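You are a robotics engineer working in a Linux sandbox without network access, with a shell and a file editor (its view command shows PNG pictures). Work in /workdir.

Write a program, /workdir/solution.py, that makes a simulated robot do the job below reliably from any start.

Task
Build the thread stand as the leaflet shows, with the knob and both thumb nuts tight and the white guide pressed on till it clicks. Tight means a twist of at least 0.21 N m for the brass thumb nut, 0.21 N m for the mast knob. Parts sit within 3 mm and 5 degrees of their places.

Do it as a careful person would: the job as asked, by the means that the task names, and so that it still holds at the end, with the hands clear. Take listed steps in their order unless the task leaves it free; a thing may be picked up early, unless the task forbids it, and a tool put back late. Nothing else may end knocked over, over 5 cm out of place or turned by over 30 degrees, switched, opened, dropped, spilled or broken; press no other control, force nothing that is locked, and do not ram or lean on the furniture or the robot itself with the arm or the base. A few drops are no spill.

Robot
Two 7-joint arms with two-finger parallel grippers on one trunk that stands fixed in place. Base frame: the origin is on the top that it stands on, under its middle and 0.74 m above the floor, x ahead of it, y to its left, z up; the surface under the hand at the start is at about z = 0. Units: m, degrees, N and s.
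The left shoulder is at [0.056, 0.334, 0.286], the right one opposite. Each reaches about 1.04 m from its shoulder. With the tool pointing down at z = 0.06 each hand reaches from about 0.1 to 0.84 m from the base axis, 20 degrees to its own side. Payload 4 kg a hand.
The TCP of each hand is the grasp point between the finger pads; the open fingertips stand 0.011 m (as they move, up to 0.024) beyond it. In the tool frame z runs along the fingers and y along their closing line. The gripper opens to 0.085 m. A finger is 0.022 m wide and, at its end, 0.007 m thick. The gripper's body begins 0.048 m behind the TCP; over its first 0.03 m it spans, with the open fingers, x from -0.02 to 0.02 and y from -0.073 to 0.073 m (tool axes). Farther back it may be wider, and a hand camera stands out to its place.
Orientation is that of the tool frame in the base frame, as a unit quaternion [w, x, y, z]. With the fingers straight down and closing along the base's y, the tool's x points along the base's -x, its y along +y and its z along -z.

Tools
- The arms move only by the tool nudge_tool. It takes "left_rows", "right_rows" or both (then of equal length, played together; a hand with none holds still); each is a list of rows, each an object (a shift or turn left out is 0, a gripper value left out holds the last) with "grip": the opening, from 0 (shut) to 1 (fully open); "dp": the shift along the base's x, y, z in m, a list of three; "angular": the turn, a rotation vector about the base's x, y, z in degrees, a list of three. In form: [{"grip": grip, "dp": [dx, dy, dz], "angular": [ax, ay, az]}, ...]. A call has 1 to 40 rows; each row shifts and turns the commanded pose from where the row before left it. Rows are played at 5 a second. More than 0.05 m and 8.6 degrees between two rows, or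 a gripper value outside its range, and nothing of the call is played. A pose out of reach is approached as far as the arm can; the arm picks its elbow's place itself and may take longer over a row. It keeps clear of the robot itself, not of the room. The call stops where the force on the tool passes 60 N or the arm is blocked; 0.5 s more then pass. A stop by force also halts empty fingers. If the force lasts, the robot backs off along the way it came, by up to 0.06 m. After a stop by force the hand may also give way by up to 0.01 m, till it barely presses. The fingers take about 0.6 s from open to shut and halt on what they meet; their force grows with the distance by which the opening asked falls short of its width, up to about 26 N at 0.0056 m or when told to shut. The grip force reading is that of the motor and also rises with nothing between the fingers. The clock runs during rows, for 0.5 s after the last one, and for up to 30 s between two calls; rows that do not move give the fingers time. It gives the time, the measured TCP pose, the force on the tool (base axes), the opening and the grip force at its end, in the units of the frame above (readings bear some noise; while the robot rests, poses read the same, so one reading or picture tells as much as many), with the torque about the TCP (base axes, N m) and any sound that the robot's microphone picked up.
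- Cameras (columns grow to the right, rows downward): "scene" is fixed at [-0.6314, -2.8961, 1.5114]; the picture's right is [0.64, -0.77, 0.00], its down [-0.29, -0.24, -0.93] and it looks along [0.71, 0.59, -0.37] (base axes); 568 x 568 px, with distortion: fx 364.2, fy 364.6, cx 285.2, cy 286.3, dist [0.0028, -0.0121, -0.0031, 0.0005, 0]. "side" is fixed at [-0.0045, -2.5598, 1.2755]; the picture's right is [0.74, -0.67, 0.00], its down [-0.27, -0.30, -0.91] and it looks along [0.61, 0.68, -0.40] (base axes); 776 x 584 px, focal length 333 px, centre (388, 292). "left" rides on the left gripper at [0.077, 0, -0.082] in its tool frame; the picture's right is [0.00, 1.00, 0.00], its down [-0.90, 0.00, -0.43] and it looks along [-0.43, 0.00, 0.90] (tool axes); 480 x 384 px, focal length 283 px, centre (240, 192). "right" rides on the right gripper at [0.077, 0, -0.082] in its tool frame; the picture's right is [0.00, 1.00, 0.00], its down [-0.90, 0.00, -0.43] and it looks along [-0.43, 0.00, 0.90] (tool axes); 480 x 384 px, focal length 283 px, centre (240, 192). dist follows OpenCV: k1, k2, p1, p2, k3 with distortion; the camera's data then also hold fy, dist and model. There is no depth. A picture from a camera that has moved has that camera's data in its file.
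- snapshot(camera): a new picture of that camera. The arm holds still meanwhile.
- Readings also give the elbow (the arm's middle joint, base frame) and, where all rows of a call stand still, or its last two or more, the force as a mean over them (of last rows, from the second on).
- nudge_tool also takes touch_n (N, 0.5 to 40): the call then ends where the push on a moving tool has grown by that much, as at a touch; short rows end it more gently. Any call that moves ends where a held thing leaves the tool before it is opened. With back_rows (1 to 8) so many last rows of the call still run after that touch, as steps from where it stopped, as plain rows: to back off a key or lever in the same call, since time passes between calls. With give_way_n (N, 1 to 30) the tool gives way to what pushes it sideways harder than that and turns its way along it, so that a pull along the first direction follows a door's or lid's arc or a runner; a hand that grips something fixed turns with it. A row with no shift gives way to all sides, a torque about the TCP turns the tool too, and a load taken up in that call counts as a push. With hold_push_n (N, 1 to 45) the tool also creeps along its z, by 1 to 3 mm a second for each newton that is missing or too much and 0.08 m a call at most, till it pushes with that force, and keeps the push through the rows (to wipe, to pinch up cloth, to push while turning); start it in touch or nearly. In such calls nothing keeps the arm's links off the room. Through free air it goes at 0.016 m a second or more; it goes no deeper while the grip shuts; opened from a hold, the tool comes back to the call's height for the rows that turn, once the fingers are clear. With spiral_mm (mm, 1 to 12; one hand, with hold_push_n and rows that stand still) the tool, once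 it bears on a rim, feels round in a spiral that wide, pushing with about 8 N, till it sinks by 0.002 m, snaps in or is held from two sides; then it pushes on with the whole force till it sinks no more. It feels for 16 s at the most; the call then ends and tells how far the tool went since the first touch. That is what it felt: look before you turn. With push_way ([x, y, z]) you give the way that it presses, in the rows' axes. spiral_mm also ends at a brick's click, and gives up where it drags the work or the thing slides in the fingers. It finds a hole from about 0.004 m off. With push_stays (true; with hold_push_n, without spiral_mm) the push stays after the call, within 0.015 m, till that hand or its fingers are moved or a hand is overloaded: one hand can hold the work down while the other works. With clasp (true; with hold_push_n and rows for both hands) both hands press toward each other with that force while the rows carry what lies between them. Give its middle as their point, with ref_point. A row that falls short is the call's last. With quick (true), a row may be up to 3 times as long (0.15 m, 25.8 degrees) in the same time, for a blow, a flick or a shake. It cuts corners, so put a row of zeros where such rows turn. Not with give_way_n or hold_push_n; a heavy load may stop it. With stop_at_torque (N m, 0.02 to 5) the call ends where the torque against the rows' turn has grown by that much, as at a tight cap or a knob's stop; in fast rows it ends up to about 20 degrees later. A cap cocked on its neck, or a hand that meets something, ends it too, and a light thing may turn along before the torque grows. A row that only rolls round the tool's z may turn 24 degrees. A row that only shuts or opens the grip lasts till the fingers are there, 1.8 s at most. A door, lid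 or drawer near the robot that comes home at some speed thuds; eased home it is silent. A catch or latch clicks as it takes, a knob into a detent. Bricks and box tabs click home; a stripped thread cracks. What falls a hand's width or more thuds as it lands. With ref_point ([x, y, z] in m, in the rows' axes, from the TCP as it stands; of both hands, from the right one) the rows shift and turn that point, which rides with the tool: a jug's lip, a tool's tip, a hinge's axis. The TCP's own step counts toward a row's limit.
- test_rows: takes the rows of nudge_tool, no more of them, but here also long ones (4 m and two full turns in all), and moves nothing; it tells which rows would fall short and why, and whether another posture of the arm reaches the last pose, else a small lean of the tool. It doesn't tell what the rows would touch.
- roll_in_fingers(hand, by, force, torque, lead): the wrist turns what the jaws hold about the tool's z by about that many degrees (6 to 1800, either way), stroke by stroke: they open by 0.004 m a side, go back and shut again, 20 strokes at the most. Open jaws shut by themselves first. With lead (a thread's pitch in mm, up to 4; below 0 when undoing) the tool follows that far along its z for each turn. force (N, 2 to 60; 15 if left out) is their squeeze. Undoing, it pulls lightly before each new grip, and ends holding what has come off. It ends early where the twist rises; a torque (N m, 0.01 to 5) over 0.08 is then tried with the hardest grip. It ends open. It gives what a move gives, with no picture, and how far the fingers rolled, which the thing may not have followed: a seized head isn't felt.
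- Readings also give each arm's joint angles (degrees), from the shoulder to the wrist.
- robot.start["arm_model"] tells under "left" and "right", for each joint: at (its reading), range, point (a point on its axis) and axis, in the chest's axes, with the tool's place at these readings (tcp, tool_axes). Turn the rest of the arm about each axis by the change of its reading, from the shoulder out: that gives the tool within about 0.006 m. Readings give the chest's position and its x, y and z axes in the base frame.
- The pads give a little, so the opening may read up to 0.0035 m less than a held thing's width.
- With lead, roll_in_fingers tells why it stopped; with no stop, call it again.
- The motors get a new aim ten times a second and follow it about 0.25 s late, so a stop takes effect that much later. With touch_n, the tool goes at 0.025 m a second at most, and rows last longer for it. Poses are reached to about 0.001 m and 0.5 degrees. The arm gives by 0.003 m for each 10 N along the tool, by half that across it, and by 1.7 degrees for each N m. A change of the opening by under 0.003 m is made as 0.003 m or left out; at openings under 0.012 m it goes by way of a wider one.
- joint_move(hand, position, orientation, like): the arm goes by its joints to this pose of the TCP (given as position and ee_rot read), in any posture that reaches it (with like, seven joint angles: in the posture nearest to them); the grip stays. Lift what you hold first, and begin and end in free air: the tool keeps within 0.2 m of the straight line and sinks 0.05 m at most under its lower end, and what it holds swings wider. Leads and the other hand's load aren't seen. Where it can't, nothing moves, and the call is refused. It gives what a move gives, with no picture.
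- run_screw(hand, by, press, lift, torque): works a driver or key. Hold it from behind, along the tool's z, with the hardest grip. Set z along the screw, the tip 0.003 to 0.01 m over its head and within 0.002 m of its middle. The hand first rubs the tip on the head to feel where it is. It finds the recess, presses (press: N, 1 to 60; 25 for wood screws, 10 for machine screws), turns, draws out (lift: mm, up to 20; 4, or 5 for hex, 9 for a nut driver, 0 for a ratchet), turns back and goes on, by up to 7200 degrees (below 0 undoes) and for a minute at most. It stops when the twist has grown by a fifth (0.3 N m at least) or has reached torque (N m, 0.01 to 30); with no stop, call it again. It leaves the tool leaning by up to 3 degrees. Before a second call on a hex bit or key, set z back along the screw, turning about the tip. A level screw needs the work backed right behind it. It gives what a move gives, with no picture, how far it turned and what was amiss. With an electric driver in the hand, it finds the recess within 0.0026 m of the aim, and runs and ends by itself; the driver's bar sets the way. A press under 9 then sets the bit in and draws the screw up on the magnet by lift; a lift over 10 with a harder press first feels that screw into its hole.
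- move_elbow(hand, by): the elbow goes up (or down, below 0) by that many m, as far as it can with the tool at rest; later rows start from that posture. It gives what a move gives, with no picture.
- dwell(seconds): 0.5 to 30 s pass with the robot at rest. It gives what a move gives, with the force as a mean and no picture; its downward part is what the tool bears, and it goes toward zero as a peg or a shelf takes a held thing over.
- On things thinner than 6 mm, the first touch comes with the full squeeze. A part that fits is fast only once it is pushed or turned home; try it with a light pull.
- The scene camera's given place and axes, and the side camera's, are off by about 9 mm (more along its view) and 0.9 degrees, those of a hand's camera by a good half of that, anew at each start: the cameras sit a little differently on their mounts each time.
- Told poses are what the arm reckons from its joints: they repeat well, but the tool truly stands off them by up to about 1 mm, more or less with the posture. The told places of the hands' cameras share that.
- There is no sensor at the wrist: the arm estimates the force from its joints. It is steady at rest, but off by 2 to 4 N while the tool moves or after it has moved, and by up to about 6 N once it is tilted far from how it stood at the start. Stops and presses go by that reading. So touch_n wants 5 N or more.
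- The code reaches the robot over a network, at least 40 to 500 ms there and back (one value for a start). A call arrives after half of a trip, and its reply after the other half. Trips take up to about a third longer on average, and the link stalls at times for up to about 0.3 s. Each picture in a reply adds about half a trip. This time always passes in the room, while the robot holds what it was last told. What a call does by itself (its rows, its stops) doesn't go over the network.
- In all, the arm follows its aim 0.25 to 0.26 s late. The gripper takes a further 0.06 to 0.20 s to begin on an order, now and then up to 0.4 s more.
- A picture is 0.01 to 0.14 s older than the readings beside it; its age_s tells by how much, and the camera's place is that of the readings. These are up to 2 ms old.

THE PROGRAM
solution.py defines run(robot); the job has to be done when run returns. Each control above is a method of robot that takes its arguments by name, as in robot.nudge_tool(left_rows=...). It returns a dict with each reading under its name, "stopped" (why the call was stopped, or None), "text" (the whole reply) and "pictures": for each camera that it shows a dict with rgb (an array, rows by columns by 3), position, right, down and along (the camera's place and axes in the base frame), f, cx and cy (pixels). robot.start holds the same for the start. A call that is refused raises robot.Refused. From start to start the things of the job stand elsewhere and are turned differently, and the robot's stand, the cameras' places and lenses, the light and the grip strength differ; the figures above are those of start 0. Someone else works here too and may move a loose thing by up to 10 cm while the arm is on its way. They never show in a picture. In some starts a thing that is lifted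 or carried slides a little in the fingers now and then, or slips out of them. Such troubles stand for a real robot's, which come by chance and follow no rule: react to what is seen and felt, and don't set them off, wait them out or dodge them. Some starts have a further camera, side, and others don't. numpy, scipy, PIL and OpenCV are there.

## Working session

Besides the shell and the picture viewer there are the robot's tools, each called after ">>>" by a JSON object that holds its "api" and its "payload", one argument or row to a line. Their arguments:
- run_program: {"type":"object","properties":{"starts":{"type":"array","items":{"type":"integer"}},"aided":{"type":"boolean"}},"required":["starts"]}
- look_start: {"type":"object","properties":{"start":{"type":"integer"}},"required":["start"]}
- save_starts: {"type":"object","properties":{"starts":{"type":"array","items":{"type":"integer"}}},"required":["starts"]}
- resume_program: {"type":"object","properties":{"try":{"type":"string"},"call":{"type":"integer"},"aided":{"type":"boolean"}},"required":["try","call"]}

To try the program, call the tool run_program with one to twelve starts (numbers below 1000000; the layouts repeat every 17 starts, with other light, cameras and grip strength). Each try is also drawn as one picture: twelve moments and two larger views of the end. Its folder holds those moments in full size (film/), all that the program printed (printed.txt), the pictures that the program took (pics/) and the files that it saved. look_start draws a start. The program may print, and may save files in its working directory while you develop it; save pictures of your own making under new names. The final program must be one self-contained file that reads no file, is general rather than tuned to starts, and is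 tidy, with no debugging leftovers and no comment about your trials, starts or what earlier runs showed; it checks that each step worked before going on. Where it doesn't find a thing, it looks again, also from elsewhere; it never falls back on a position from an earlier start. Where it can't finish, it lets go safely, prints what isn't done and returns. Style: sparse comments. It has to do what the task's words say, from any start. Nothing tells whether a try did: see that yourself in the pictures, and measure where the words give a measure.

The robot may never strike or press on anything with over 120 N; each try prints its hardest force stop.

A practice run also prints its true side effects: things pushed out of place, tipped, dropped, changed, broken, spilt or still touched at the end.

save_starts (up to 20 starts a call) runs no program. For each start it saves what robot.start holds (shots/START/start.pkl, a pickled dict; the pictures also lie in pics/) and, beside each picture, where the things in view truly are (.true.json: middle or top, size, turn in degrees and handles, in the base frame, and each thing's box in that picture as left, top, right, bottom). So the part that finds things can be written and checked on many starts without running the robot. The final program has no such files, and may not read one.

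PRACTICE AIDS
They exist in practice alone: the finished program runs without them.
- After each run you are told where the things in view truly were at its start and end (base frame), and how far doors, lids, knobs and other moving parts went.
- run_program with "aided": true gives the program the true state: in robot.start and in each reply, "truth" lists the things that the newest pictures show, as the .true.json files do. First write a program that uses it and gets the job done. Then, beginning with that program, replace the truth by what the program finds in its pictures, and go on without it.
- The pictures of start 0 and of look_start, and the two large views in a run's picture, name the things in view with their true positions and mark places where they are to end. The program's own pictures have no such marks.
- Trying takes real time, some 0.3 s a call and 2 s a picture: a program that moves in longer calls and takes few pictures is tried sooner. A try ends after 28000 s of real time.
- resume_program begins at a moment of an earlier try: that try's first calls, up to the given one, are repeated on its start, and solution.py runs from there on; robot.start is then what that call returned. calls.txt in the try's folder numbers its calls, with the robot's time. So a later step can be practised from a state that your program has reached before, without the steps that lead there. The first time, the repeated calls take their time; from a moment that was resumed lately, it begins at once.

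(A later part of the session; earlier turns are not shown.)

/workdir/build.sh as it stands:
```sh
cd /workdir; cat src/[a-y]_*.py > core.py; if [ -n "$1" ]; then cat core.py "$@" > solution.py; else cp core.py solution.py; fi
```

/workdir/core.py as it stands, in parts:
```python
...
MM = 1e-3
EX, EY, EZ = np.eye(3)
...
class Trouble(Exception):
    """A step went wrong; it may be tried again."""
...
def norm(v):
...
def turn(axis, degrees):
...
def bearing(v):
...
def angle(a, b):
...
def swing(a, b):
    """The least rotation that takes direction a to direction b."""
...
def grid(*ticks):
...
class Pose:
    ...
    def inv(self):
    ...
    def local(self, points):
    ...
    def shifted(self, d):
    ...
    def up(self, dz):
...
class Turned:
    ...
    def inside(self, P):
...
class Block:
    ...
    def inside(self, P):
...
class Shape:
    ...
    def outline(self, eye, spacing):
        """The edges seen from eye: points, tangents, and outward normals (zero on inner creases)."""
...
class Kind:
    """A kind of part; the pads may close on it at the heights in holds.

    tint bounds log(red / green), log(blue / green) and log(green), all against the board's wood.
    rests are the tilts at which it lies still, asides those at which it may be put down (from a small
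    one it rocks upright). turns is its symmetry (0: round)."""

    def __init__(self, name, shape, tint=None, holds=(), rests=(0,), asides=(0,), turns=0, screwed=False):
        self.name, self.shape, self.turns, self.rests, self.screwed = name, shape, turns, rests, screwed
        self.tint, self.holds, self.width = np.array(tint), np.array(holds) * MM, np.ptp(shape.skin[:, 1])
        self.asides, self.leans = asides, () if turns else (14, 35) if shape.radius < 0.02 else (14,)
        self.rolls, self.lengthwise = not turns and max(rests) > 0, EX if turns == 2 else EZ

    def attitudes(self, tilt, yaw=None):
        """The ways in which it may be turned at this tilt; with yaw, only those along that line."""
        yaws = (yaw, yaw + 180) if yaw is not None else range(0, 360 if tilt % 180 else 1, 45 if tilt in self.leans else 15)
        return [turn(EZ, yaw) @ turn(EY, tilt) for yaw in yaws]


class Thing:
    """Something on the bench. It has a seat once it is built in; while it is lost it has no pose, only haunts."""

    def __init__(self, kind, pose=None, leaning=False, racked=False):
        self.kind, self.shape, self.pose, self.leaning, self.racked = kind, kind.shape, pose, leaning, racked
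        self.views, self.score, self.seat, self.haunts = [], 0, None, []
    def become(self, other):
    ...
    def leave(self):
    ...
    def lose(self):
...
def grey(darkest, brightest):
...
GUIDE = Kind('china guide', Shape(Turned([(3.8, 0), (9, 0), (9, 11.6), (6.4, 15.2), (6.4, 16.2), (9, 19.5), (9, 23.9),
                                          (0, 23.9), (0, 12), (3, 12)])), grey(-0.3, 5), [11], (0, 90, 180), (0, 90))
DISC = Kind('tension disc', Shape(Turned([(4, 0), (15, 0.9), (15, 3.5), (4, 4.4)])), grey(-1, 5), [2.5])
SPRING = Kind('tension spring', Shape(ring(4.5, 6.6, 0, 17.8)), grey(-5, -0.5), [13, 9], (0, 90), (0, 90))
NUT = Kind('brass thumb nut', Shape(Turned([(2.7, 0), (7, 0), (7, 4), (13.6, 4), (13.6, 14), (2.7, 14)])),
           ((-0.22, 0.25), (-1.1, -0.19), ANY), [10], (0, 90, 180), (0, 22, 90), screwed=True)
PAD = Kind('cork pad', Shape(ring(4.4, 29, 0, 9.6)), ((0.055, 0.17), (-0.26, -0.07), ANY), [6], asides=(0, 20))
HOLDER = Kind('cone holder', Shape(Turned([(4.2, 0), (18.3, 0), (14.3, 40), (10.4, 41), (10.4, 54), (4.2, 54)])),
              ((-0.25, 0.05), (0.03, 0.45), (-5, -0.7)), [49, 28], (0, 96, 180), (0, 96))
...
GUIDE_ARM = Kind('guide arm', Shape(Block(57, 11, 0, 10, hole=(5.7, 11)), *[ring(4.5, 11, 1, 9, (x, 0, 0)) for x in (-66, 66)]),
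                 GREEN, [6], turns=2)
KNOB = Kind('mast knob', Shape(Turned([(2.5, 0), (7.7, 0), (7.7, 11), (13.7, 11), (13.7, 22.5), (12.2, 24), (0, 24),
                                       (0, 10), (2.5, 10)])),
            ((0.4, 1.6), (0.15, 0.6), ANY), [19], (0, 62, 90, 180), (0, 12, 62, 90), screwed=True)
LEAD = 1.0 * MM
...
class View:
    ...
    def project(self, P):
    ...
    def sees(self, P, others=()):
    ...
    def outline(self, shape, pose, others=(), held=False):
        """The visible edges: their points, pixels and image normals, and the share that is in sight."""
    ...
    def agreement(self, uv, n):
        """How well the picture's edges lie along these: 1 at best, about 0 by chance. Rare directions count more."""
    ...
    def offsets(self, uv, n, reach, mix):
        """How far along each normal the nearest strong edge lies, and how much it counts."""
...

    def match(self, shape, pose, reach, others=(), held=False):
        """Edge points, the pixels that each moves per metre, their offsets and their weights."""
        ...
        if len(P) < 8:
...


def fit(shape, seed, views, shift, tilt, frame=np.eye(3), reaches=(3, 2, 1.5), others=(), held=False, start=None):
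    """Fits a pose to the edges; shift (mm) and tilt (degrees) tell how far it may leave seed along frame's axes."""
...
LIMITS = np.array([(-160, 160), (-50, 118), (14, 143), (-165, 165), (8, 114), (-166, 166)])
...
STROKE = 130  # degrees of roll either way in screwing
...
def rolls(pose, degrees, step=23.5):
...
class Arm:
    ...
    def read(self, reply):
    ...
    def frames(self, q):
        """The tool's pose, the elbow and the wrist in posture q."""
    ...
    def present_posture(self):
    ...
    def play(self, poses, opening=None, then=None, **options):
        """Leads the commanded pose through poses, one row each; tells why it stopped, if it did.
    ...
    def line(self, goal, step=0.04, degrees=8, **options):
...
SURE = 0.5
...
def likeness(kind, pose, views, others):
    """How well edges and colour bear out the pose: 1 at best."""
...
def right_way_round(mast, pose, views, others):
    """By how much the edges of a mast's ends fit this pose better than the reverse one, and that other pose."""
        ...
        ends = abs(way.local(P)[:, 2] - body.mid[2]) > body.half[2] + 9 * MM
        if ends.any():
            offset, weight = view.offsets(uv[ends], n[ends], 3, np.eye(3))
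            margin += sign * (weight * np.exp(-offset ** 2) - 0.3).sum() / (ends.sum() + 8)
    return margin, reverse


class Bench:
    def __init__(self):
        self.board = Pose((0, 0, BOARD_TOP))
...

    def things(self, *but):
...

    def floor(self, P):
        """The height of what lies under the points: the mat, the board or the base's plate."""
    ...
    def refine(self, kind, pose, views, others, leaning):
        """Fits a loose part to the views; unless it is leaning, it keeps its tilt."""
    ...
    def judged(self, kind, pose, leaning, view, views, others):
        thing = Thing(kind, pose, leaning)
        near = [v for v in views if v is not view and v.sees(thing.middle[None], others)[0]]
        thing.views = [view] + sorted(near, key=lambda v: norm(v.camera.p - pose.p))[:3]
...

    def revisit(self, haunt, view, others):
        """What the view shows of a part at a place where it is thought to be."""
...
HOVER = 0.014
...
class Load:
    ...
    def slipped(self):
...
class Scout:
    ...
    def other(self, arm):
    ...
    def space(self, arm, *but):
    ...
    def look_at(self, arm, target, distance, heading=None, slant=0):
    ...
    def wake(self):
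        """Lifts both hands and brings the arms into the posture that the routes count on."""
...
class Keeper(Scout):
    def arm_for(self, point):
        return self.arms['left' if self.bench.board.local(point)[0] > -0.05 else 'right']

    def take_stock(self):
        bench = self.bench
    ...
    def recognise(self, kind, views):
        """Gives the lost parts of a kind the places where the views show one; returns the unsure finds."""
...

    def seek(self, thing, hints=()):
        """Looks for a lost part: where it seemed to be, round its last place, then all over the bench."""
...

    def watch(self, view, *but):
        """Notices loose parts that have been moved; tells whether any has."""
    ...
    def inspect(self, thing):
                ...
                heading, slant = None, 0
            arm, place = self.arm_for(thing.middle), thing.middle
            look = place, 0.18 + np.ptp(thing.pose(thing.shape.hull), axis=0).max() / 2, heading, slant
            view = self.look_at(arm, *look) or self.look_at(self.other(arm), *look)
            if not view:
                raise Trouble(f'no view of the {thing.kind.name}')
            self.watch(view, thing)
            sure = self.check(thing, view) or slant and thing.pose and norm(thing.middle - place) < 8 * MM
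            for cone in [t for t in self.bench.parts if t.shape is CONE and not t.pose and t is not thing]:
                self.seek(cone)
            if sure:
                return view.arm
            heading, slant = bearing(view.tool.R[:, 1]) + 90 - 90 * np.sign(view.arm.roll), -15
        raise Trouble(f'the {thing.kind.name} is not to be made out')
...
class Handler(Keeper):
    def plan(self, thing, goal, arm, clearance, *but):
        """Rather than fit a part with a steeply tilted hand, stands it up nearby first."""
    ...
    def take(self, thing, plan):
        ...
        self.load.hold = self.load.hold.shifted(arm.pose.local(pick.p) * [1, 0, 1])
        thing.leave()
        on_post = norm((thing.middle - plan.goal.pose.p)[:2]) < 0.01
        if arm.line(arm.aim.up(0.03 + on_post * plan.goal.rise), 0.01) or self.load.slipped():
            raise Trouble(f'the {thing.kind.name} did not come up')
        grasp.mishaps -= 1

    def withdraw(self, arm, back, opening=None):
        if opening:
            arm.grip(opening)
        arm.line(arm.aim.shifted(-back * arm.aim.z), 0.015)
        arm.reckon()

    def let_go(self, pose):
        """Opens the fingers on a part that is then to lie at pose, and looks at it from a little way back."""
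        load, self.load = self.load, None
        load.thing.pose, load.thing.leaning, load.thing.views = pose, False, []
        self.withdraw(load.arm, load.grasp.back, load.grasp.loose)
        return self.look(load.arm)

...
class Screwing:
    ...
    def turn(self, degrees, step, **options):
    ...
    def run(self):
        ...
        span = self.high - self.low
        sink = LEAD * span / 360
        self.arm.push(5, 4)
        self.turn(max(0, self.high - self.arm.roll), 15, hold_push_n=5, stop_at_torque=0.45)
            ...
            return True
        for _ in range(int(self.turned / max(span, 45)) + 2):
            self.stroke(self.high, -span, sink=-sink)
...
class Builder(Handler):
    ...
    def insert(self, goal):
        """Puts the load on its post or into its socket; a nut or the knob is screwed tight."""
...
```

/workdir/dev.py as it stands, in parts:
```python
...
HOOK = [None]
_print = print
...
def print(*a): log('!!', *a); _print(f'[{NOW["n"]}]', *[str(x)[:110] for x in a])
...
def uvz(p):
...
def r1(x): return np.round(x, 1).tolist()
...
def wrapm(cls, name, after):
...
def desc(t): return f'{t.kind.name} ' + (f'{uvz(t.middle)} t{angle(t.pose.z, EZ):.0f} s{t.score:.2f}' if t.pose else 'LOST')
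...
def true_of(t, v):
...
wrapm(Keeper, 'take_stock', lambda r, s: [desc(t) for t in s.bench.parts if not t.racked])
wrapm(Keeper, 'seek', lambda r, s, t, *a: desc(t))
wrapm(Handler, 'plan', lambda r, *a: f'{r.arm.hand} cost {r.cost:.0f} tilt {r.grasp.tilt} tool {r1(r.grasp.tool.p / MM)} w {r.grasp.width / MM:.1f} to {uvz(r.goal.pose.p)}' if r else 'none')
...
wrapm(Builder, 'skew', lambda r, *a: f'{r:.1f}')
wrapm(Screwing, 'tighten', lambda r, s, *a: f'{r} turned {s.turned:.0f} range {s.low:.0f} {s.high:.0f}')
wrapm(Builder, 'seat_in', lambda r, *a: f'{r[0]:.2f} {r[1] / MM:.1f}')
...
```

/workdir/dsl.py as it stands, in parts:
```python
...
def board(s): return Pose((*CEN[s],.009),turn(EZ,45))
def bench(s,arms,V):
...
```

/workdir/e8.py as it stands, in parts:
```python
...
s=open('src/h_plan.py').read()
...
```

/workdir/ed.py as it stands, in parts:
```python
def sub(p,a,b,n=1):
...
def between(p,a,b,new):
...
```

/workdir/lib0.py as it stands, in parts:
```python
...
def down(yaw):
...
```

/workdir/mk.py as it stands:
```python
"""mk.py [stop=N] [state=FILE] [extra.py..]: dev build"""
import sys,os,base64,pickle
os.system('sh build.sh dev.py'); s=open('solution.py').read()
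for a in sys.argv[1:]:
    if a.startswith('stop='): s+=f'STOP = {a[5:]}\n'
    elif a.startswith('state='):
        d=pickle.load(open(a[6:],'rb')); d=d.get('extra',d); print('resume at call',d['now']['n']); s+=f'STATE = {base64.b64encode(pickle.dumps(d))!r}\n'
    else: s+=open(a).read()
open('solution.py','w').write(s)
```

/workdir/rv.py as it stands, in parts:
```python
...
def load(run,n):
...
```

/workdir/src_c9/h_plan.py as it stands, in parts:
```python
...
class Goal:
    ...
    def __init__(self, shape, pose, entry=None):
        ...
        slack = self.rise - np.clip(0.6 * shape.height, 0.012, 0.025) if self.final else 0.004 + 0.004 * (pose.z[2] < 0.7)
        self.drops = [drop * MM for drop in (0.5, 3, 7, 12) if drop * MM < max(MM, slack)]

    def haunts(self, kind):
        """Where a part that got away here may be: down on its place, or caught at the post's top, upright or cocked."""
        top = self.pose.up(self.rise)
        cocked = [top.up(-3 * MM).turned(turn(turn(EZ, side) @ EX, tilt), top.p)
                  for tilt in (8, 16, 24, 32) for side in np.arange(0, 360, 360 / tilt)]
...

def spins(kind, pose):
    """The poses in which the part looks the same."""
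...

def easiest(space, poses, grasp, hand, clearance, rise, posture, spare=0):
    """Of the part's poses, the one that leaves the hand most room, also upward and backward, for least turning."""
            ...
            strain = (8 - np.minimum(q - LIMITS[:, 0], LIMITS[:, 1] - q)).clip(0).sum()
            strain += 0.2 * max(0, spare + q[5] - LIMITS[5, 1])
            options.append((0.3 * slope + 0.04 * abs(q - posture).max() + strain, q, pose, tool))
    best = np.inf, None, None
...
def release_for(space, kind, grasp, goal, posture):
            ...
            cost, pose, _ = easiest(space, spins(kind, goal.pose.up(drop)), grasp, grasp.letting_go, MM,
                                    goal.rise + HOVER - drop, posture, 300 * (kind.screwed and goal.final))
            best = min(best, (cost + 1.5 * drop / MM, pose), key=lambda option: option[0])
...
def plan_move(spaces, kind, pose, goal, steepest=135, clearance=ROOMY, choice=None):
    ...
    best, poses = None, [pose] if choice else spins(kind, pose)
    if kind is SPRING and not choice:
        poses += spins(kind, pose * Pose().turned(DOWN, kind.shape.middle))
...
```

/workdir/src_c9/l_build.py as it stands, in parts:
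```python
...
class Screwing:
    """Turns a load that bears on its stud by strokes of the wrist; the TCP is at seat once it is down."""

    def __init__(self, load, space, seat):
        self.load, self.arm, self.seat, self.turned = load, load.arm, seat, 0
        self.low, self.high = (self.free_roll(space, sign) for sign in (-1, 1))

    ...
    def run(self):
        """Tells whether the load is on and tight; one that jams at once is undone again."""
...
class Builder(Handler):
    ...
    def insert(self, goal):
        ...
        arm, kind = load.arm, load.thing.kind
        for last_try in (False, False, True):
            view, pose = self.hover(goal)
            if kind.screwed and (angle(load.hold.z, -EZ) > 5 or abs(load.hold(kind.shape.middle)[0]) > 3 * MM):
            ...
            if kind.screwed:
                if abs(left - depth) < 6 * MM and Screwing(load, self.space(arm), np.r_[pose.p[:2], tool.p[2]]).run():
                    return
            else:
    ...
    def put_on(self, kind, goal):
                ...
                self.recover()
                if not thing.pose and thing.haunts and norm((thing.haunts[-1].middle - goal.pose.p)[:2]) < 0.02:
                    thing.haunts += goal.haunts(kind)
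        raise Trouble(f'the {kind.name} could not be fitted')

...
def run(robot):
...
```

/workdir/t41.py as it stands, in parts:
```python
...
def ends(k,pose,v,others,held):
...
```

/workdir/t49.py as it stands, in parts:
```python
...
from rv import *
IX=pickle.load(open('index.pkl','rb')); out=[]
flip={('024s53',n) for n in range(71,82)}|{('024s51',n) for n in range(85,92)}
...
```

```bash
cd /workdir && grep -E "#4(1[0-9]|2[0-9]|3[0-9]|4[0-6]) t" runs/024_start61/log.txt | sed -e 's/ F\[[^]]*\]//' | cut -c1-100; cat > t51.py <<'E'
import re,glob,numpy as np
for f in sorted(glob.glob('runs/02[014]_start*/log.txt')):
    J=np.array([(int(m[1]),int(m[2])) for m in re.finditer(r'J3,7 (-?\d+),(-?\d+)',open(f).read())]); t=open(f).read()
    print(f[5:-8].replace('_start','s'),abs(J[8:,0]).max(),(abs(J[8:,0])>100).sum(),t.count('hand out'),t.count('fell short'),end=' | ')
E
python3 t51.py; python3 dg.py 024s55 9 22
```

```text
   view 100 #410 take
   #411 t960.0 l12 [115.3, -112.9, 32.2] w35.5 J3,7 -28,112 e0.51 {'touch_n': 9} 
   #412 t961.2 l1 [115.4, -112.9, 32.0] w20.1 J3,7 -28,112 e0.51  
   #413 t962.8 l4 [115.0, -113.1, 62.4] w20.1 J3,7 -30,113 e0.53  
   #414 t968.5 l25 [-176.9, -102.3, 56.9] w19.2 J3,7 -0,-44 e0.54  
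   #416 t970.9 l8 [-176.9, -102.8, 35.1] w19.2 J3,7 0,-44 e0.54 {'touch_n': 7} 
   #417 t972.5 l1 [-176.9, -102.8, 35.1] w30.4 J3,7 0,-44 e0.54  
   #418 t973.9 l4 [-171.6, -106.9, 89.3] w30.4 J3,7 0,-44 e0.56  
   #420 t979.6 l22 [335.8, 355.6, 331.7] w30.4 J3,7 15,7 e0.68  
   #421 t982.3 r10 [-181.8, -124.7, 134.8] w85.2 J3,7 14,40 e0.66  
   #423 t989.6 r17 [-185.5, -92.1, 71.0] w47.3 J3,7 77,57 e0.48  
   view 104 #424 take
   #425 t992.8 r12 [-164.5, -113.6, 32.3] w47.3 J3,7 73,60 e0.43 {'touch_n': 9} 
   #426 t994.0 r1 [-164.6, -113.5, 32.4] w33.7 J3,7 74,60 e0.43  
   #427 t995.7 r5 [-165.1, -113.6, 72.3] w33.7 J3,7 77,57 e0.49  
   #428 t997.7 r23 [-184.0, -241.7, 123.3] w0.0 J3,7 86,-0 e0.44  {'stopped': 'row 5 (: the held thi
   #429 t998.9 r1 [-184.1, -242.2, 123.3] w47.6 J3,7 86,-0 e0.44  {'heard': 'thud'}
   #430 t999.9 r2 [-186.2, -221.0, 145.9] w47.6 J3,7 91,-4 e0.45  
   #431 t1006.2 r29 [-170.6, -139.9, 215.5] w85.2 J3,7 123,-175 e0.38  {'right hand out': 'row 28 (r
   #432 t1007.2 r1 [-171.9, -140.1, 215.4] w85.2 J3,7 123,-175 e0.38  
   #433 t1008.0 r29 [-171.9, -140.1, 215.4] w85.2 J3,7 123,-175 e0.38  {'right hand out': 'row 1 (ro
   #434 t1008.9 r3 [-171.9, -139.0, 215.3] w85.2 J3,7 123,-176 e0.38  {'right hand out': 'row 1 (row
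   #435 t1009.8 r1 [-172.5, -140.9, 215.0] w85.2 J3,7 123,-175 e0.38  
   #436 t1010.8 r2 [-172.3, -140.9, 215.1] w85.2 J3,7 122,-175 e0.38  
   #437 t1011.6 r3 [-172.8, -143.4, 214.7] w85.2 J3,7 122,-176 e0.38  {'right hand out': 'row 1 (row
   #438 t1012.4 r1 [-172.0, -140.6, 215.0] w85.2 J3,7 122,-176 e0.38  
   #439 t1013.4 r2 [-172.0, -140.6, 215.1] w85.2 J3,7 122,-176 e0.38  
   #440 t1015.8 r8 [-428.1, -296.0, 290.5] w85.2 J3,7 115,-123 e0.58  
   #441 t1029.5 r0 [-427.6, -296.0, 291.5] w85.2 J3,7 0,1 e0.70  
   #442 t1035.0 l20 [-158.8, -126.4, 227.7] w85.2 J3,7 -9,-7 e0.60  
   #444 t1040.0 l20 [336.3, 356.2, 331.1] w85.2 J3,7 14,7 e0.68  
   #445 t1042.1 r7 [-184.1, -259.7, 227.4] w85.2 J3,7 -2,-59 e0.66  
020s17 56 0 0 0 | 020s20 73 0 0 2 | 020s21 125 8 4 3 | 020s23 102 1 0 0 | 020s24 96 0 0 0 | 020s25 111 5 0 0 | 020s26 95 0 0 0 | 020s27 138 11 0 0 | 020s28 123 2 0 0 | 020s29 102 1 0 1 | 020s30 52 0 0 0 | 021s35 84 0 0 0 | 021s36 85 0 0 0 | 021s37 69 0 0 0 | 021s38 94 0 0 0 | 021s39 115 5 0 0 | 021s41 104 1 0 0 | 021s43 89 0 0 0 | 021s47 95 0 0 0 | 021s48 95 0 0 0 | 021s49 87 0 0 0 | 021s50 106 1 0 0 | 024s51 115 1 0 0 | 024s52 149 10 0 0 | 024s53 80 0 0 1 | 024s54 88 0 0 0 | 024s55 94 0 0 0 | 024s57 111 14 0 0 | 024s58 84 0 0 0 | 024s59 87 0 0 2 | 024s61 123 10 4 3 | 024s62 108 1 0 0 | 024s63 119 9 0 1 | STEP 9 cork pad after call 294 t820.8 cpu 68
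v73 check: True cork pad [29,-219,-3] t0 s0.94 | [0,0,-0] t0
plan: right cost 58 tilt 0 to [-66,32,13] (4s)
DROP cork pad 5 [14,-110,134]
!! the cork pad slipped out
v78 seek: cork pad [17,-139,4] t1 s0.54
v79 check: False cork pad LOST | true [16,-132,23] t0
v94 seek: cork pad [26,-137,4] t1 s0.55 (2s)
v95 check: True cork pad [18,-129,4] t0 s0.47 | [0,-2,18] t0
plan: left cost 85 tilt 30 to [-66,32,13] (2s)
!! the cork pad is not where it was
v97 check: False cork pad LOST | true [16,-132,23] t0
v112 seek: cork pad [26,-137,4] t1 s0.54 (2s)
v113 check: False cork pad LOST | true [16,-132,23] t0
v128 seek: cork pad [26,-137,4] t1 s0.53 (2s)
v129 check: False cork pad LOST | true [16,-132,23] t0
v145 seek: cork pad [26,-137,4] t1 s0.55 (3s)
v146 check: True cork pad [18,-129,4] t0 s0.45 | [0,-2,18] t0
plan: right cost 103 tilt 45 to [-180,-100,0] (10s)
!! the cork pad is not where it was
v148 check: True cork pad [18,-130,4] t0 s0.46 | [-0,-2,18] t0
plan: left cost 83 tilt 15 to [-66,32,13] (2s) 
(57 lines)
```

```bash
cd /workdir && export OMP_NUM_THREADS=1 && cat > t52.py <<'E'
from rv import *
IX=pickle.load(open('index.pkl','rb'))
for r,name,a,b in (('024s52','spring',70,140),('024s57','purple',148,162),('024s55','pad',78,150),('024s52','china',18,21)):
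    out=[]; seen=[]
    for rr,n,tag,step,T in IX:
        if rr==r and a<=n<=b:
            v=load('runs/'+r.replace('s','_start'),n)
            for nm,c,t in T:
                d=v.camera.p-c
                if name in nm and norm(d)<.27 and angle(-d,v.camera.z)<20 and all(norm(d-e)>.04 for e in seen): seen.append(d); out.append(f'{n}:d{norm(d)*100:.0f},a{angle(d,EZ):.0f},b{bearing(d):.0f},t{t}')
    print(r,name,*out)
E
python3 t52.py
```

```text
024s52 spring 72:d18,a15,b-77,t37 75:d21,a14,b130,t37 77:d18,a32,b-122,t37
024s57 purple 148:d20,a15,b151,t64 149:d24,a13,b158,t64 150:d25,a44,b-116,t64 152:d23,a21,b-45,t64 155:d25,a29,b-129,t64
024s55 pad 79:d19,a15,b120,t0 95:d20,a17,b-62,t0 96:d15,a60,b-110,t0 147:d15,a75,b-119,t0 149:d15,a45,b42,t0 150:d19,a17,b19,t0
024s52 china 19:d22,a16,b-45,t127 20:d21,a29,b-132,t127 21:d18,a38,b-138,t127
```

```bash
cd /workdir && export OMP_NUM_THREADS=1 && cat > t53.py <<'E'
from rv import *
def perched(self, kind, place, views, others):
    """A part near place that may rest on other things, posed from several views alone."""
    shape, seeds = kind.shape, []
    shifts = grid(*[np.linspace(-1, 1, 13)] * 2, np.linspace(-0.5, 1.5, 13)) * (0.01 + 0.2 * shape.radius)
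    for tilt in range(0, 181, 15):
        count = max(1, round(24 * np.sin(np.radians(tilt))))
        for yaw in np.arange(count) * 360 / count:
            R = turn(EZ, yaw) @ turn(EY, tilt)
            pose, scores = Pose(place - R @ shape.middle, R), 0
            for view in views:
                _, uv, n, _ = view.outline(shape, pose)
                few = slice(None, None, 1 + len(uv) // 60)
                pixels, which = np.unique(np.round(view.project(place + shifts) - view.project(place)), axis=0, return_inverse=True)
                scores = scores + view.agreement(uv[few] + pixels[:, None], n[few])[which.ravel()]
            seeds.append((scores.max(), pose.shifted(shifts[scores.argmax()])))
    seeds.sort(key=lambda s: -s[0])
    poses = [fit(shape, seed, views, 5, 10, reaches=(5, 4, 3, 2, 1.5), others=others) for _, seed in seeds[:12]]
    return sorted([(likeness(kind, p, views, others), p) for p in poses], key=lambda s: -s[0])
for r,name,ns,est in (('024s52','spring',(72,75,77),(-285,-30,9)),('024s57','purple',(149,150,152),(-174,136,59)),('024s55','pad',(79,95,150),(26,-137,4)),('024s52','china',(19,20,21),(118,122,14))):
    V=[load('runs/'+r.replace('s','_start'),n) for n in ns]; B=V[0].bench; place=B.board(np.array(est)*MM)
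    th=min([t for t in B.parts if name in t.kind.name and t.pose],key=lambda t:norm(t.middle-place)); t0=time.time()
    o=min([o for o in V[0].truth if name in o['name']],key=lambda o:norm(o['centre']-place))
    F=perched(B,th.kind,place,V,B.things(th))
    print(r,name,'true tilt',o['tilt'],f'{time.time()-t0:.0f}s old {likeness(th.kind,th.pose,V,B.things(th)):.2f}',*[f'{s:.2f} t{angle(p.z,EZ):.0f} {np.round((p(th.shape.middle)-o["centre"])/MM)}' for s,p in F[:4]])
E
python3 t53.py
```

```text
Traceback (most recent call last):
  File "/workdir/t53.py", line 22, in <module>
    th=min([t for t in B.parts if name in t.kind.name and t.pose],key=lambda t:norm(t.middle-place)); t0=time.time()
                                                                                                         ^^^^
NameError: name 'time' is not defined. Did you mean: 'tile'? Or did you forget to import 'time'?
```

```bash
cd /workdir && export OMP_NUM_THREADS=1 && sed -i '1a import time' t53.py && python3 t53.py
```

```text
024s52 spring true tilt 37 2s old 0.00 0.74 t36 [ 0.  0. -1.] 0.74 t144 [ 0.  0. -1.] 0.74 t36 [ 0.  0. -1.] 0.73 t144 [ 0.  0. -1.]
024s57 purple true tilt 64 4s old 0.15 0.76 t64 [ 2. -0.  1.] 0.58 t68 [0. 2. 0.] 0.52 t70 [ 2.  3. -0.] 0.47 t44 [-1. -5. 20.]
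024s55 pad true tilt 0 3s old 0.33 0.90 t179 [ 0.  0. -1.] 0.90 t179 [ 0.  0. -1.] 0.90 t1 [ 0.  0. -1.] 0.90 t1 [ 0.  0. -1.]
024s52 china true tilt 127 3s old 0.40 0.79 t131 [-2.  1. -0.] 0.73 t122 [-3. -0.  3.] 0.72 t122 [-3. -0.  3.] 0.72 t121 [-3. -1.  4.]
```

```bash
cd /workdir && export OMP_NUM_THREADS=1 && cat ed.py && cat > e1.py <<'E'
from ed import *
# kinds
sub('c','''one it rocks upright). turns is its symmetry (0: round)."""

    def __init__(self, name, shape, tint=None, holds=(), rests=(0,), asides=(0,), turns=0, screwed=False):
        self.name, self.shape, self.turns, self.rests, self.screwed = name, shape, turns, rests, screwed
''','''one it rocks upright). turns is its symmetry (0: round); a reversible part is the same upside down."""

    def __init__(self, name, shape, tint=None, holds=(), rests=(0,), asides=(0,), turns=0, screwed=False, reversible=False):
        self.name, self.shape, self.turns, self.rests, self.screwed = name, shape, turns, rests, screwed
        self.reversible = reversible
''')
sub('c','''        return [turn(EZ, yaw) @ turn(EY, tilt) for yaw in yaws]
''','''        return [turn(EZ, yaw) @ turn(EY, tilt) for yaw in yaws]

    def all_attitudes(self):
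        for tilt in range(0, 91 if self.reversible else 181, 15):
            yaws = np.linspace(0, 360, max(1, round(24 * np.sin(np.radians(tilt)))), endpoint=False)
            for yaw, roll in grid(yaws, np.arange(0, 360 / self.turns, 45) - 45 if self.turns else [0]):
                yield turn(EZ, yaw) @ turn(EY, tilt) @ turn(EZ, roll) @ swing(self.lengthwise, EZ)
''')
sub('c',"grey(-1, 5), [2.5])","grey(-1, 5), [2.5], reversible=True)")
sub('c',"[13, 9], (0, 90), (0, 90))","[13, 9], (0, 90), (0, 90), reversible=True)")
sub('c',"[6], asides=(0, 20))","[6], asides=(0, 20), reversible=True)")
sub('c',"GREEN, [6], turns=2)","GREEN, [6], turns=2, reversible=True)")
# view
sub('d','''    def match(self, shape''','''    def support(self, uv, n, reach):
        """How plainly the picture has edges at these: below 0 if it has none."""
        if not len(uv):
            return 0
        offset, weight = self.offsets(uv, n, reach, np.eye(3))
        return (weight * np.exp(-offset ** 2) - 0.3).sum() / (len(uv) + 8)

    def match(self, shape''')
between('f','''        if ends.any():''','''    return margin, reverse''','''        margin += sign * view.support(uv[ends], n[ends], 3)
''')
sub('f','''class Bench:
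''','''def underside(shape, pose, view, others):
    """How plainly the view shows the inner rim that a nut, the knob or the guide has only underneath."""
    P, uv, n, _ = view.outline(shape, pose, others)
    x, y, z = pose.local(P).T
    rim = (z < 0.5 * MM) & (abs(np.hypot(x, y) - 5.5 * MM) < 2.5 * MM)
    return view.support(uv[rim], n[rim], 2)


def rated(thing, views, others):
    """Scores a part's pose by the views, and settles which way round a mast lies."""
    kind, shape, thing.views = thing.kind, thing.shape, views
    if kind.turns == 4:
        margin, reverse = right_way_round(shape, thing.pose, views, others)
        thing.pose = thing.pose if margin > 0 else reverse
    core = thing.pose(0.7 * shape.skin[::7] + 0.3 * shape.middle)
    overlap = max(other.shape.inside(other.pose.local(core)).mean() for other in others)
    thing.score = likeness(kind, thing.pose, views, others) - 0.03 * thing.leaning - 2 * overlap
    if kind in (NUT, KNOB, GUIDE) and thing.pose.z[2] < -0.7:
        thing.score += 1.3 * underside(shape, thing.pose, views[0], others)
    return thing


def perched(kind, place, views, others):
    """The likeliest pose of a part near place, from views all round it; it may rest on anything in any way."""
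    shape, seeds = kind.shape, []
    shifts = grid(*[np.linspace(-1, 1, 13)] * 2, np.linspace(-1, 1.5, 16)) * (0.01 + 0.2 * shape.radius)
    slides = [np.unique(np.round(v.project(place + shifts) - v.project(place)), axis=0, return_inverse=True) for v in views]
    for R in kind.all_attitudes():
        pose, scores = Pose(place - R @ shape.middle, R), 0
        for view, (pixels, index) in zip(views, slides):
            _, uv, n, _ = view.outline(shape, pose)
            few = slice(None, None, 1 + len(uv) // 60)
            scores += view.agreement(uv[few] + pixels[:, None], n[few])[index.ravel()]
        seeds.append((scores.max(), pose.shifted(shifts[scores.argmax()])))
    seeds.sort(key=lambda seed: -seed[0])
    poses = [fit(shape, seed, views, 5, 10, reaches=(5, 4, 3, 2, 1.5), others=others) for _, seed in seeds[:16]]
    return max((rated(Thing(kind, pose, True, True), views, others) for pose in poses), key=lambda thing: thing.score)


class Bench:
''')
between('f','''        thing = Thing(kind, pose, leaning)
        near =''','''    def revisit(''','''        near = [v for v in views if v is not view and v.sees(pose([kind.shape.middle]), others)[0]]
        views = [view] + sorted(near, key=lambda v: norm(v.camera.p - pose.p))[:3]
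        thing = rated(Thing(kind, self.refine(kind, pose, views, others, leaning), leaning), views, others)
        toppling = not leaning and thing.pose(kind.shape.hull)[:, 2].min() > self.floor(thing.middle) + 5 * MM
        thing.score -= 0.08 * toppling
        return thing

''')
E
python3 e1.py; sh build.sh; grep -n -A12 "^def right_way_round" core.py; cat > t53.py <<'E'
from rv import *
import time
for r,name,ns,est in (('024s52','spring',(72,75,77),(-285,-30,9)),('024s57','purple',(149,150,152),(-174,136,59)),('024s55','pad',(79,95,150),(26,-137,4)),('024s52','china',(19,20,21),(118,122,14)),('024s53','nut',(78,79,80),(-163,-97,6))):
    V=[load('runs/'+r.replace('s','_start'),n) for n in ns]; B=V[0].bench; place=B.board(np.array(est)*MM)
    th=min([t for t in B.parts if name in t.kind.name and t.pose],key=lambda t:norm(t.middle-place)); t0=time.time()
    o=min([o for o in V[0].truth if name in o['name']],key=lambda o:norm(o['centre']-place))
    f=perched(th.kind,place,V,B.things(th))
    print(r,name,'true tilt',o['tilt'],f'{time.time()-t0:.0f}s {f.score:.2f} t{angle(f.pose.z,EZ):.0f} {np.round((f.middle-o["centre"])/MM)}')
    print('   false:',*[f'{k.name[-5:]} {perched(k,place+d,V,B.things(th)+[f]).score:.2f}' for k,d in ((SPRING,.02*EX),(DISC,-.03*EY),(GUIDE,.025*EY),(NUT,-.025*EX),(HOLDER,.03*EX))])
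E
python3 t53.py
```

```text
def sub(p,a,b,n=1):
    p=p if '/' in p or p.endswith('.py') else __import__('glob').glob(f'src/{p}_*.py')[0]
    s=open(p).read(); assert s.count(a)>=1,(p,a); open(p,'w').write(s.replace(a,b) if n==0 else s.replace(a,b,n))
def between(p,a,b,new):
    p=p if '/' in p or p.endswith('.py') else __import__('glob').glob(f'src/{p}_*.py')[0]
    s=open(p).read(); i=s.index(a); j=s.index(b,i+1) if b else len(s); open(p,'w').write(s[:i]+new+s[j:])
840:def right_way_round(mast, pose, views, others):
841-    """By how much the edges of a mast's ends fit this pose better than the reverse one, and that other pose."""
842-    body, margin = mast.solids[1], 0
843-    reverse = pose * Pose().turned(DOWN, body.mid)
844-    for view, (sign, way) in itertools.product(views, ((1, pose), (-1, reverse))):
845-        P, uv, n, _ = view.outline(mast, way, others)
846-        ends = abs(way.local(P)[:, 2] - body.mid[2]) > body.half[2] + 9 * MM
847-        margin += sign * view.support(uv[ends], n[ends], 3)
848-    return margin, reverse
849-
850-
851-def underside(shape, pose, view, others):
852-    """How plainly the view shows the inner rim that a nut, the knob or the guide has only underneath."""
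024s52 spring true tilt 37 1s 0.71 t36 [ 0.  0. -1.]
   false: pring 0.71  disc 0.05 guide 0.04 b nut 0.04 older 0.11
024s57 purple true tilt 64 4s 0.73 t64 [ 2. -0.  1.]
   false: pring 0.18  disc 0.07 guide 0.18 b nut 0.10 older 0.11
024s55 pad true tilt 0 2s 0.87 t1 [ 0.  0. -1.]
   false: pring 0.12  disc 0.19 guide 0.22 b nut -0.94 older 0.14
024s52 china true tilt 127 2s 0.76 t130 [-2.  1. -0.]
   false: pring 0.15  disc 0.19 guide 0.13 b nut 0.14 older 0.07
024s53 nut true tilt 0 2s 0.86 t172 [ -32. -101.  -53.]
   false: pring -0.45  disc 0.08 guide 0.09 b nut 0.38 older 0.05
```

```bash
cd /workdir && export OMP_NUM_THREADS=1 && cat > e2.py <<'E'
from ed import *
between('j','''    def arm_for(self''','''    def take_stock''','''    def glance(self, target, *how):
        """A view of target by the nearer arm or else the other, if either gets one."""
        arm = self.arms['left' if self.bench.board.local(target)[0] > -0.05 else 'right']
        return self.look_at(arm, target, *how) or self.look_at(self.other(arm), target, *how)

''')
between('j','''    def seek(self''','''    def watch(''','''    def make_out(self, thing, place):
        """Looks from three sides for a part that may rest on other things near place; tells whether it is there."""
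        kind, others = thing.kind, self.bench.things(thing)
        views = [self.glance(place, 0.18 + kind.shape.radius, side, -15) for side in (-45, 75, 195)]
        views = [view for view in views if view]
        if not any(angle(a.camera.p - place, b.camera.p - place) > 20 for a in views for b in views):
            return False
        found = perched(kind, place, views, others)
        least = max(SURE, likeness(kind, thing.pose, views, others) + 0.03 if thing.pose else 0)
        if found.score < least or any(t.kind is kind and norm(t.middle - found.middle) < 0.8 * kind.width for t in others):
            return False
        thing.become(found)
        return True

    def scan(self, thing, looks):
        """Takes these looks till a lost part is found, and nearer ones at unsure finds; returns what stays unsure."""
        tried, unsure = [], []
        while looks and not thing.pose:
            target, distance, heading = looks.pop(0)
            view = self.glance(target, distance, heading)
            for hint in self.recognise(thing.kind, [view])[:2] if view else ():
                if distance < 0.25:
                    unsure.append(hint)
                elif all(norm(hint.middle - place) > 0.02 for place in tried):
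                    tried.append(hint.middle)
                    looks.insert(0, (hint.middle, 0.22, None))
        return sorted(unsure, key=lambda hint: -hint.score)

    def seek(self, thing, hints=()):
        """Looks for a lost part: where it seemed to be, round its last places, then all over the bench."""
        near = [(hint.middle, 0.22, None) for hint in hints if hint.kind is thing.kind][:3]
        near += [(haunt.middle * [1, 1, 0], 0.33, side) for side in (-45, 135) for haunt in thing.haunts[:2]]
        far = [(self.bench.board([u, v, 0]), 0.36, side) for side in (-45, 135, 45)
               for u in (-0.42, -0.15, 0.1, 0.35) for v in (0.09, -0.15)]
        for looks, posts in ((near, [haunt for haunt in thing.haunts if haunt.racked]), (far, [])):
            for hint in posts + self.scan(thing, looks)[:2]:
                if thing.pose or self.make_out(thing, hint.middle):
                    return
        if not thing.pose:
            raise Trouble(f'the {thing.kind.name} is not to be found')

''')
between('j','''            arm, place = self.arm_for''','''            if not view:''','''            place = thing.middle
            view = self.glance(place, 0.18 + np.ptp(thing.pose(thing.shape.hull), axis=0).max() / 2, heading, slant)
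''')
sub('j','''< 8 * MM
            for cone''','''< 8 * MM
            if not thing.pose or sure and not thing.racked and thing.score < 0.58 + 0.15 * thing.leaning:
                sure = self.make_out(thing, place) or sure
            for cone''')
sub('j','''                return view.arm
''','''                return self.views[-1].arm
''')
between('h','''
    def haunts(self, kind)''','''def spins(''','''

''')
sub('h','''if drop * MM < max(MM, slack)]
''','''if drop * MM < max(MM, slack)]
        self.turned = 0

    def bears(self, thing):
        return norm((thing.middle - self.pose.p)[:2]) < 0.01
''')
sub('h',"if kind is SPRING and not choice:","if kind.reversible and kind.rolls and not choice:")
sub('h',"rise, posture, spare=0):","rise, posture, screwing=False):")
sub('h','''            strain += 0.2 * max(0, spare + q[5] - LIMITS[5, 1])
''','''            if screwing:
                strain += 0.2 * max(0, q[5] + STROKE) if q[2] > 38 else np.inf
''')
sub('h',"300 * (kind.screwed and goal.final))","kind.screwed and goal.final)")
E
python3 e2.py; sed -n '/^class Goal/,/^def spins/p' src/h_plan.py; python3 - <<'E'
import re,glob,collections,numpy as np
S=collections.defaultdict(list)
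for f in glob.glob('/workdir/runs/02[14]_start*/log.txt'):
    L=[l for l in open(f) if l.startswith((' check',' plan'))]
    for a,b in zip(L,L[1:]):
        m=re.match(r' check: \w+ ([a-z ]+) \[.*?\] t(\d+) s([\d.]+)(L?)(R?)',a)
        if m and b.startswith(' plan') and not m[5]: S[m[1],m[4]].append(float(m[3]))
for k in sorted(S): print(k,len(S[k]),np.percentile(S[k],[0,10,50]).round(2),(np.array(S[k])<.58+.15*bool(k[1])).sum())
E
```

```text
class Goal:
    """Where a part is to go: its pose, the height at which it meets its post, and how far it may be let fall."""

    def __init__(self, shape, pose, entry=None):
        self.pose, self.final = pose, entry is not None
        self.rise = entry - pose.p[2] if self.final else 0.01
        slack = self.rise - np.clip(0.6 * shape.height, 0.012, 0.025) if self.final else 0.004 + 0.004 * (pose.z[2] < 0.7)
        self.drops = [drop * MM for drop in (0.5, 3, 7, 12) if drop * MM < max(MM, slack)]
        self.turned = 0

    def bears(self, thing):
        return norm((thing.middle - self.pose.p)[:2]) < 0.01


def spins(kind, pose):
('brass thumb nut', '') 74 [0.71 0.83 0.88] 0
('brass thumb nut', 'L') 3 [0.71 0.75 0.91] 1
('china guide', '') 55 [0.64 0.69 0.8 ] 0
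('china guide', 'L') 1 [0.6 0.6 0.6] 1
('cone holder', '') 67 [0.54 0.67 0.77] 1
('cone holder', 'L') 6 [0.63 0.66 0.72] 3
('cork pad', '') 49 [0.45 0.76 0.88] 4
('cork pad', 'L') 3 [0.83 0.84 0.86] 0
('green mast', '') 4 [0.57 0.6  0.68] 1
('green mast', 'L') 2 [0.62 0.62 0.62] 2
('guide arm', '') 11 [0.72 0.72 0.72] 0
('guide arm', 'L') 1 [0.64 0.64 0.64] 1
('mast knob', '') 31 [0.68 0.73 0.85] 0
('orange yarn cone', '') 25 [0.63 0.73 0.77] 0
('orange yarn cone', 'L') 5 [0.72 0.72 0.74] 2
('purple yarn cone', '') 22 [0.74 0.75 0.8 ] 0
('purple yarn cone', 'L') 6 [0.55 0.64 0.76] 1
('silver mast', '') 14 [0.55 0.55 0.61] 3
('tension disc', '') 8 [0.73 0.74 0.76] 0
('tension disc', 'L') 5 [0.61 0.62 0.69] 3
('tension spring', '') 10 [0.52 0.56 0.68] 2
```

```bash
cd /workdir && export OMP_NUM_THREADS=1 && cat > e3.py <<'E'
from ed import *
sub('h','''        return norm((thing.middle - self.pose.p)[:2]) < 0.01
''','''        return self.final and norm((thing.middle - self.pose.p)[:2]) < 0.015

    def engages(self, thing):
        return thing.kind.screwed and self.bears(thing) and angle(thing.pose.z, EZ) < 6
''')
between('k','''        thing.leave()
        on_post''','''    def withdraw(''','''        thing.leave()
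        if not plan.goal.engages(thing):
            self.lift(0.03 + plan.goal.bears(thing) * plan.goal.rise)
        grasp.mishaps -= 1

    def lift(self, height):
        """Raises the load; one that may be caught on a thread is not forced."""
        arm, thing = self.load.arm, self.load.thing
        caught = thing.kind.screwed and thing.haunts[-1].racked
        stopped = arm.line(arm.aim.up(height), 0.01, **{'touch_n': 12} if caught else {})
        if stopped and not self.load.slipped():
            arm.line(arm.aim.up(thing.pose.p[2] - (arm.aim * self.load.hold).p[2]), 0.005)
            self.let_go(thing.pose)
            thing.lose()
        if not self.load or self.load.slipped():
            raise Trouble(f'the {thing.kind.name} did not come up')

''')
sub('j','''        for looks, posts in ((near, [haunt for haunt in thing.haunts if haunt.racked]), (far, [])):
            for hint in posts + self.scan(thing, looks)[:2]:
                if thing.pose or self.make_out(thing, hint.middle):
                    return
''','''        for looks, posts in ((near, [haunt for haunt in thing.haunts[::-1] if haunt.racked]), (far, [])):
            places = [hint.middle for hint in posts + self.scan(thing, looks)[:2]]
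            for k, place in enumerate(places):
                if not thing.pose and all(norm(place - earlier) > 8 * MM for earlier in places[:k]):
                    self.make_out(thing, place)
''')
between('l','''    """Turns a load that bears''','''        self.low, self.high''','''    """Turns a load that bears on its stud by strokes of the wrist; the goal keeps count of the degrees."""

    def __init__(self, load, space, goal, axis):
        self.load, self.arm, self.goal = load, load.arm, goal
        self.seat = np.r_[axis[:2], goal.pose.p[2] + 0.5 * MM + load.hold.inv().p[2]]
''')
sub('l','self.turned','self.goal.turned',0)
sub('l','''        for last_try in (False, False, True):
''','''        if goal.engages(load.thing):
            if Screwing(load, self.space(arm), goal, arm.aim.p).run():
                return
            self.lift(goal.rise + HOVER)
        for last_try in (False, False, True):
''')
sub('l','''                if abs(left - depth) < 6 * MM and Screwing(load, self.space(arm), np.r_[pose.p[:2], tool.p[2]]).run():
''','''                goal.turned = 0
                if abs(left - depth) < 6 * MM and Screwing(load, self.space(arm), goal, pose.p).run():
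''')
between('l','''                if not thing.pose and thing.haunts and''','''        raise Trouble(f'the {kind.name} could not''','''                if not thing.pose and thing.haunts and goal.bears(thing.haunts[-1]):
                    thing.haunts[2:] = [Thing(kind, goal.pose.up(rise), racked=True) for rise in (0, goal.rise)]
''')
sub('dev.py','turned {s.turned:.0f}','turned {s.goal.turned:.0f}')
sub('dev.py',"wrapm(Keeper, 'seek'","wrapm(Keeper, 'make_out', lambda r, s, t, p: f'{r} at {uvz(p)} {desc(t)}' + true_of(t, s.views[-1]))\nwrapm(Keeper, 'seek'")
E
python3 e3.py; sh build.sh; sed -n '/^class Screwing/,/def press/p' src/l_build.py | sed -n '1,8p;62,100p'
```

```text
class Screwing:
    """Turns a load that bears on its stud by strokes of the wrist; the goal keeps count of the degrees."""

    def __init__(self, load, space, goal, axis):
        self.load, self.arm, self.goal = load, load.arm, goal
        self.seat = np.r_[axis[:2], goal.pose.p[2] + 0.5 * MM + load.hold.inv().p[2]]
        self.low, self.high = (self.free_roll(space, sign) for sign in (-1, 1))

# ---------------------------------------------------------------- building

class Builder(Handler):
    def __init__(self, robot):
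        super().__init__(robot)
        self.built = []

    def true_place(self, view, goal):
        """The shift from where goal is thought to be to where this view shows it."""
        bench = self.bench
        plate = fit(BARE_PLATE, bench.base.pose, [view], (1, 1, 0.5), (0.05, 0.05, 0.2), others=bench.things(bench.base))
        top = goal.pose.up(goal.rise).p
        shift = plate(bench.base.pose.local(top)) - top
        for mast in [t for t in self.built if t.kind.turns == 4][-1:]:
            seed = mast.pose.shifted(shift)
            seen = fit(mast.shape, seed, [view], (0.7, 0.7, 0.5), (0.5, 0.5, 1), others=bench.things(mast))
            shift = seen(mast.pose.local(top)) - top
        return shift * [1, 1, 0]

    def insert(self, goal):
        """Puts the load on its post or into its socket; a nut or the knob is screwed tight."""
        load = self.load
        arm, kind = load.arm, load.thing.kind
        if goal.engages(load.thing):
            if Screwing(load, self.space(arm), goal, arm.aim.p).run():
                return
            self.lift(goal.rise + HOVER)
        for last_try in (False, False, True):
            view, pose = self.hover(goal)
            if kind.screwed and (angle(load.hold.z, -EZ) > 5 or abs(load.hold(kind.shape.middle)[0]) > 3 * MM):
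                raise Trouble(f'the {kind.name} has slid in the fingers')
            pose = pose.shifted(self.true_place(view, goal))
            depth = goal.pose.p[2] + goal.rise - pose.p[2]
            tool = pose * load.hold.inv()
            left = self.lower(tool, depth)
            if kind.screwed:
                goal.turned = 0
                if abs(left - depth) < 6 * MM and Screwing(load, self.space(arm), goal, pose.p).run():
                    return
```

```bash
cd /workdir && export OMP_NUM_THREADS=1 && cat > e4.py <<'E'
from ed import *
sub('l','''    def insert(self, goal):''','''    def screw(self, goal, axis):
        """Tells whether the load is screwed tight; after a trouble it is left on its thread."""
        thing = self.load.thing
        try:
            return Screwing(self.load, self.space(self.load.arm), goal, axis).run()
        except Trouble:
            self.let_go(goal.pose)
            thing.lose()
            raise

    def insert(self, goal):''')
sub('l','if Screwing(load, self.space(arm), goal, arm.aim.p).run():','if self.screw(goal, arm.aim.p):')
sub('l','and Screwing(load, self.space(arm), goal, pose.p).run():','and self.screw(goal, pose.p):')
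sub('l','''            if self.goal.turned > 4200 or span < 60:
                return False
''','''            if self.goal.turned > 4200:
                raise Trouble(f'the {self.load.thing.kind.name} does not get tight')
''')
sub('l','''        sink = LEAD * span / 360
''','''        if span < 60:
            return False
        sink = LEAD * span / 360
''')
sub('l','max(span, 45)','span')
E
python3 e4.py; cat > x1.py <<'E'
def _h(b):
    b.wake(); a=b.arms['right']; r=b.robot
    def show(w): q=a.present_posture(); _print(w,a.joints.round(),np.round((a.reply['right_elbow']-a.frames(q)[1])/MM),r1((a.pose.p-a.aim.p)/MM),a.reply['t'],a.reply['stopped'])
    a.line(Pose((.45,-.3,.36),a.aim.R))
    for d in (150,-300,300):
        a.play(rolls(a.aim,d)); show('rolled')
        a.read(r.move_elbow(hand='right',by=0.3)); show('elbow')
        a.play([a.aim]); show('still')
    _print(a.reply.keys())
HOOK[0]=_h
E
python3 mk.py x1.py
```

```text
(no output)
```

>>> {"api": "run_program", "payload": {
  "starts": [0],
  "aided": true
}}

```text
start 0: the program ran to its end; ended at 45 s after 16 calls; force stops 0; side effects: none; picture: runs/025_start0/film.png
truly, at the start (base frame, m): cone holder middle [0.194, -0.181, 0.027], turned -156.0 degrees; cork pad middle [0.433, -0.107, 0.014], turned 45.0 degrees; tension disc middle [0.422, -0.005, 0.021], turned 45.0 degrees; tension disc middle [0.378, -0.049, 0.021], turned 45.0 degrees; purple yarn cone middle [0.228, -0.095, 0.065], turned -38.0 degrees; tension spring middle [0.337, -0.09, 0.028], turned 45.0 degrees; cork pad middle [0.809, 0.401, 0.013], turned 61.0 degrees; tension disc middle [0.641, 0.214, 0.021], turned 45.0 degrees; cone holder middle [0.725, 0.427, 0.036], turned -26.0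 degrees; tension disc middle [0.685, 0.258, 0.021], turned 45.0 degrees; tension spring middle [0.726, 0.299, 0.028], turned 45.0 degrees; green mast middle [0.343, -0.194, 0.075], turned 45.0 degrees; orange yarn cone middle [0.706, 0.033, 0.056], turned -78.0 degrees; silver mast middle [0.831, 0.293, 0.079], turned 45.0 degrees; guide arm middle [0.595, 0.041, 0.022], turned 45.0 degrees; china guide middle [0.358, 0.01, 0.018], turned 122.0 degrees
truly, at the end (base frame, m): cone holder middle [0.194, -0.181, 0.027], turned -156.0 degrees; cork pad middle [0.433, -0.107, 0.014], turned 45.0 degrees; tension disc middle [0.422, -0.005, 0.021], turned 45.0 degrees; tension disc middle [0.378, -0.049, 0.021], turned 45.0 degrees; purple yarn cone middle [0.228, -0.095, 0.065], turned -38.0 degrees; tension spring middle [0.337, -0.09, 0.028], turned 45.0 degrees; cork pad middle [0.809, 0.401, 0.013], turned 61.0 degrees; tension disc middle [0.641, 0.214, 0.021], turned 45.0 degrees; cone holder middle [0.725, 0.427, 0.036], turned -26.0 degrees; tension disc middle [0.685, 0.258, 0.021], turned 45.0 degrees; tension spring middle [0.726, 0.299, 0.028], turned 45.0 degrees; green mast middle [0.343, -0.194, 0.075], turned 45.0 degrees; orange yarn cone middle [0.706, 0.033, 0.056], turned -78.0 degrees; silver mast middle [0.831, 0.293, 0.079], turned 45.0 degrees; guide arm middle [0.595, 0.041, 0.022], turned 45.0 degrees; china guide middle [0.358, 0.01, 0.018], turned 122.0 degrees
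rolled [  61.   28.   91.   86.  -28.   93. -137.] [ 31. 167. -45.] [-0.6, -0.5, 0.8] 24.5 None
elbow [  33.   12.   37.   86.   -7.   85. -162.] [-0. 37. -2.] [0.0, -0.5, 0.4] 27.2 None
still [  34.   12.   37.   86.   -7.   85. -162.] [-1. 38. -2.] [0.0, -0.4, 0.2] 27.9 None
rolled [-46.  32. -86.  83.  32.  93.  98.] [  62. -169.  -51.] [-0.4, -0.8, 0.8] 33.3 None
elbow [-33.  17. -51.  83.  13.  86. 118.] [ 16. -76.  -9.] [0.3, -0.3, 0.0] 35.3 None
still [-33.  17. -51.  83.  13.  86. 118.] [ 16. -76.  -9.] [0.3, -0.3, -0.1] 36.1 None
rolled [  61.   29.   91.   86.  -29.   94. -136.] [ 34. 170. -47.] [0.2, 0.4, 0.0] 41.4 None
elbow [  40.   12.   45.   86.   -9.   86. -159.] [-0. 49. -3.] [0.0, 0.1, -0.1] 43.9 None
still [  40.   12.   45.   86.   -9.   86. -159.] [-0. 49. -3.] [0.0, 0.1, -0.2] 44.6 None
dict_keys(['stopped', 'text', 't', 'left_position', 'left_ee_rot', 'left_force', 'left_mean force', 'left_wrist_torque', 'left_gripper_width', 'left_finger_force', 'left_joint angles', 'left_elbow', 'right_position', 'right_ee_rot', 'right_force', 'right_mean force', 'right_wrist_torque', 'right_gripper_width', 'right_finger_force', 'right_joint angles', 'right_elbow', "right joints allow a turn about the tool's z of", 'chest position', 'chest axes', 'truth', 'pictures'])
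```

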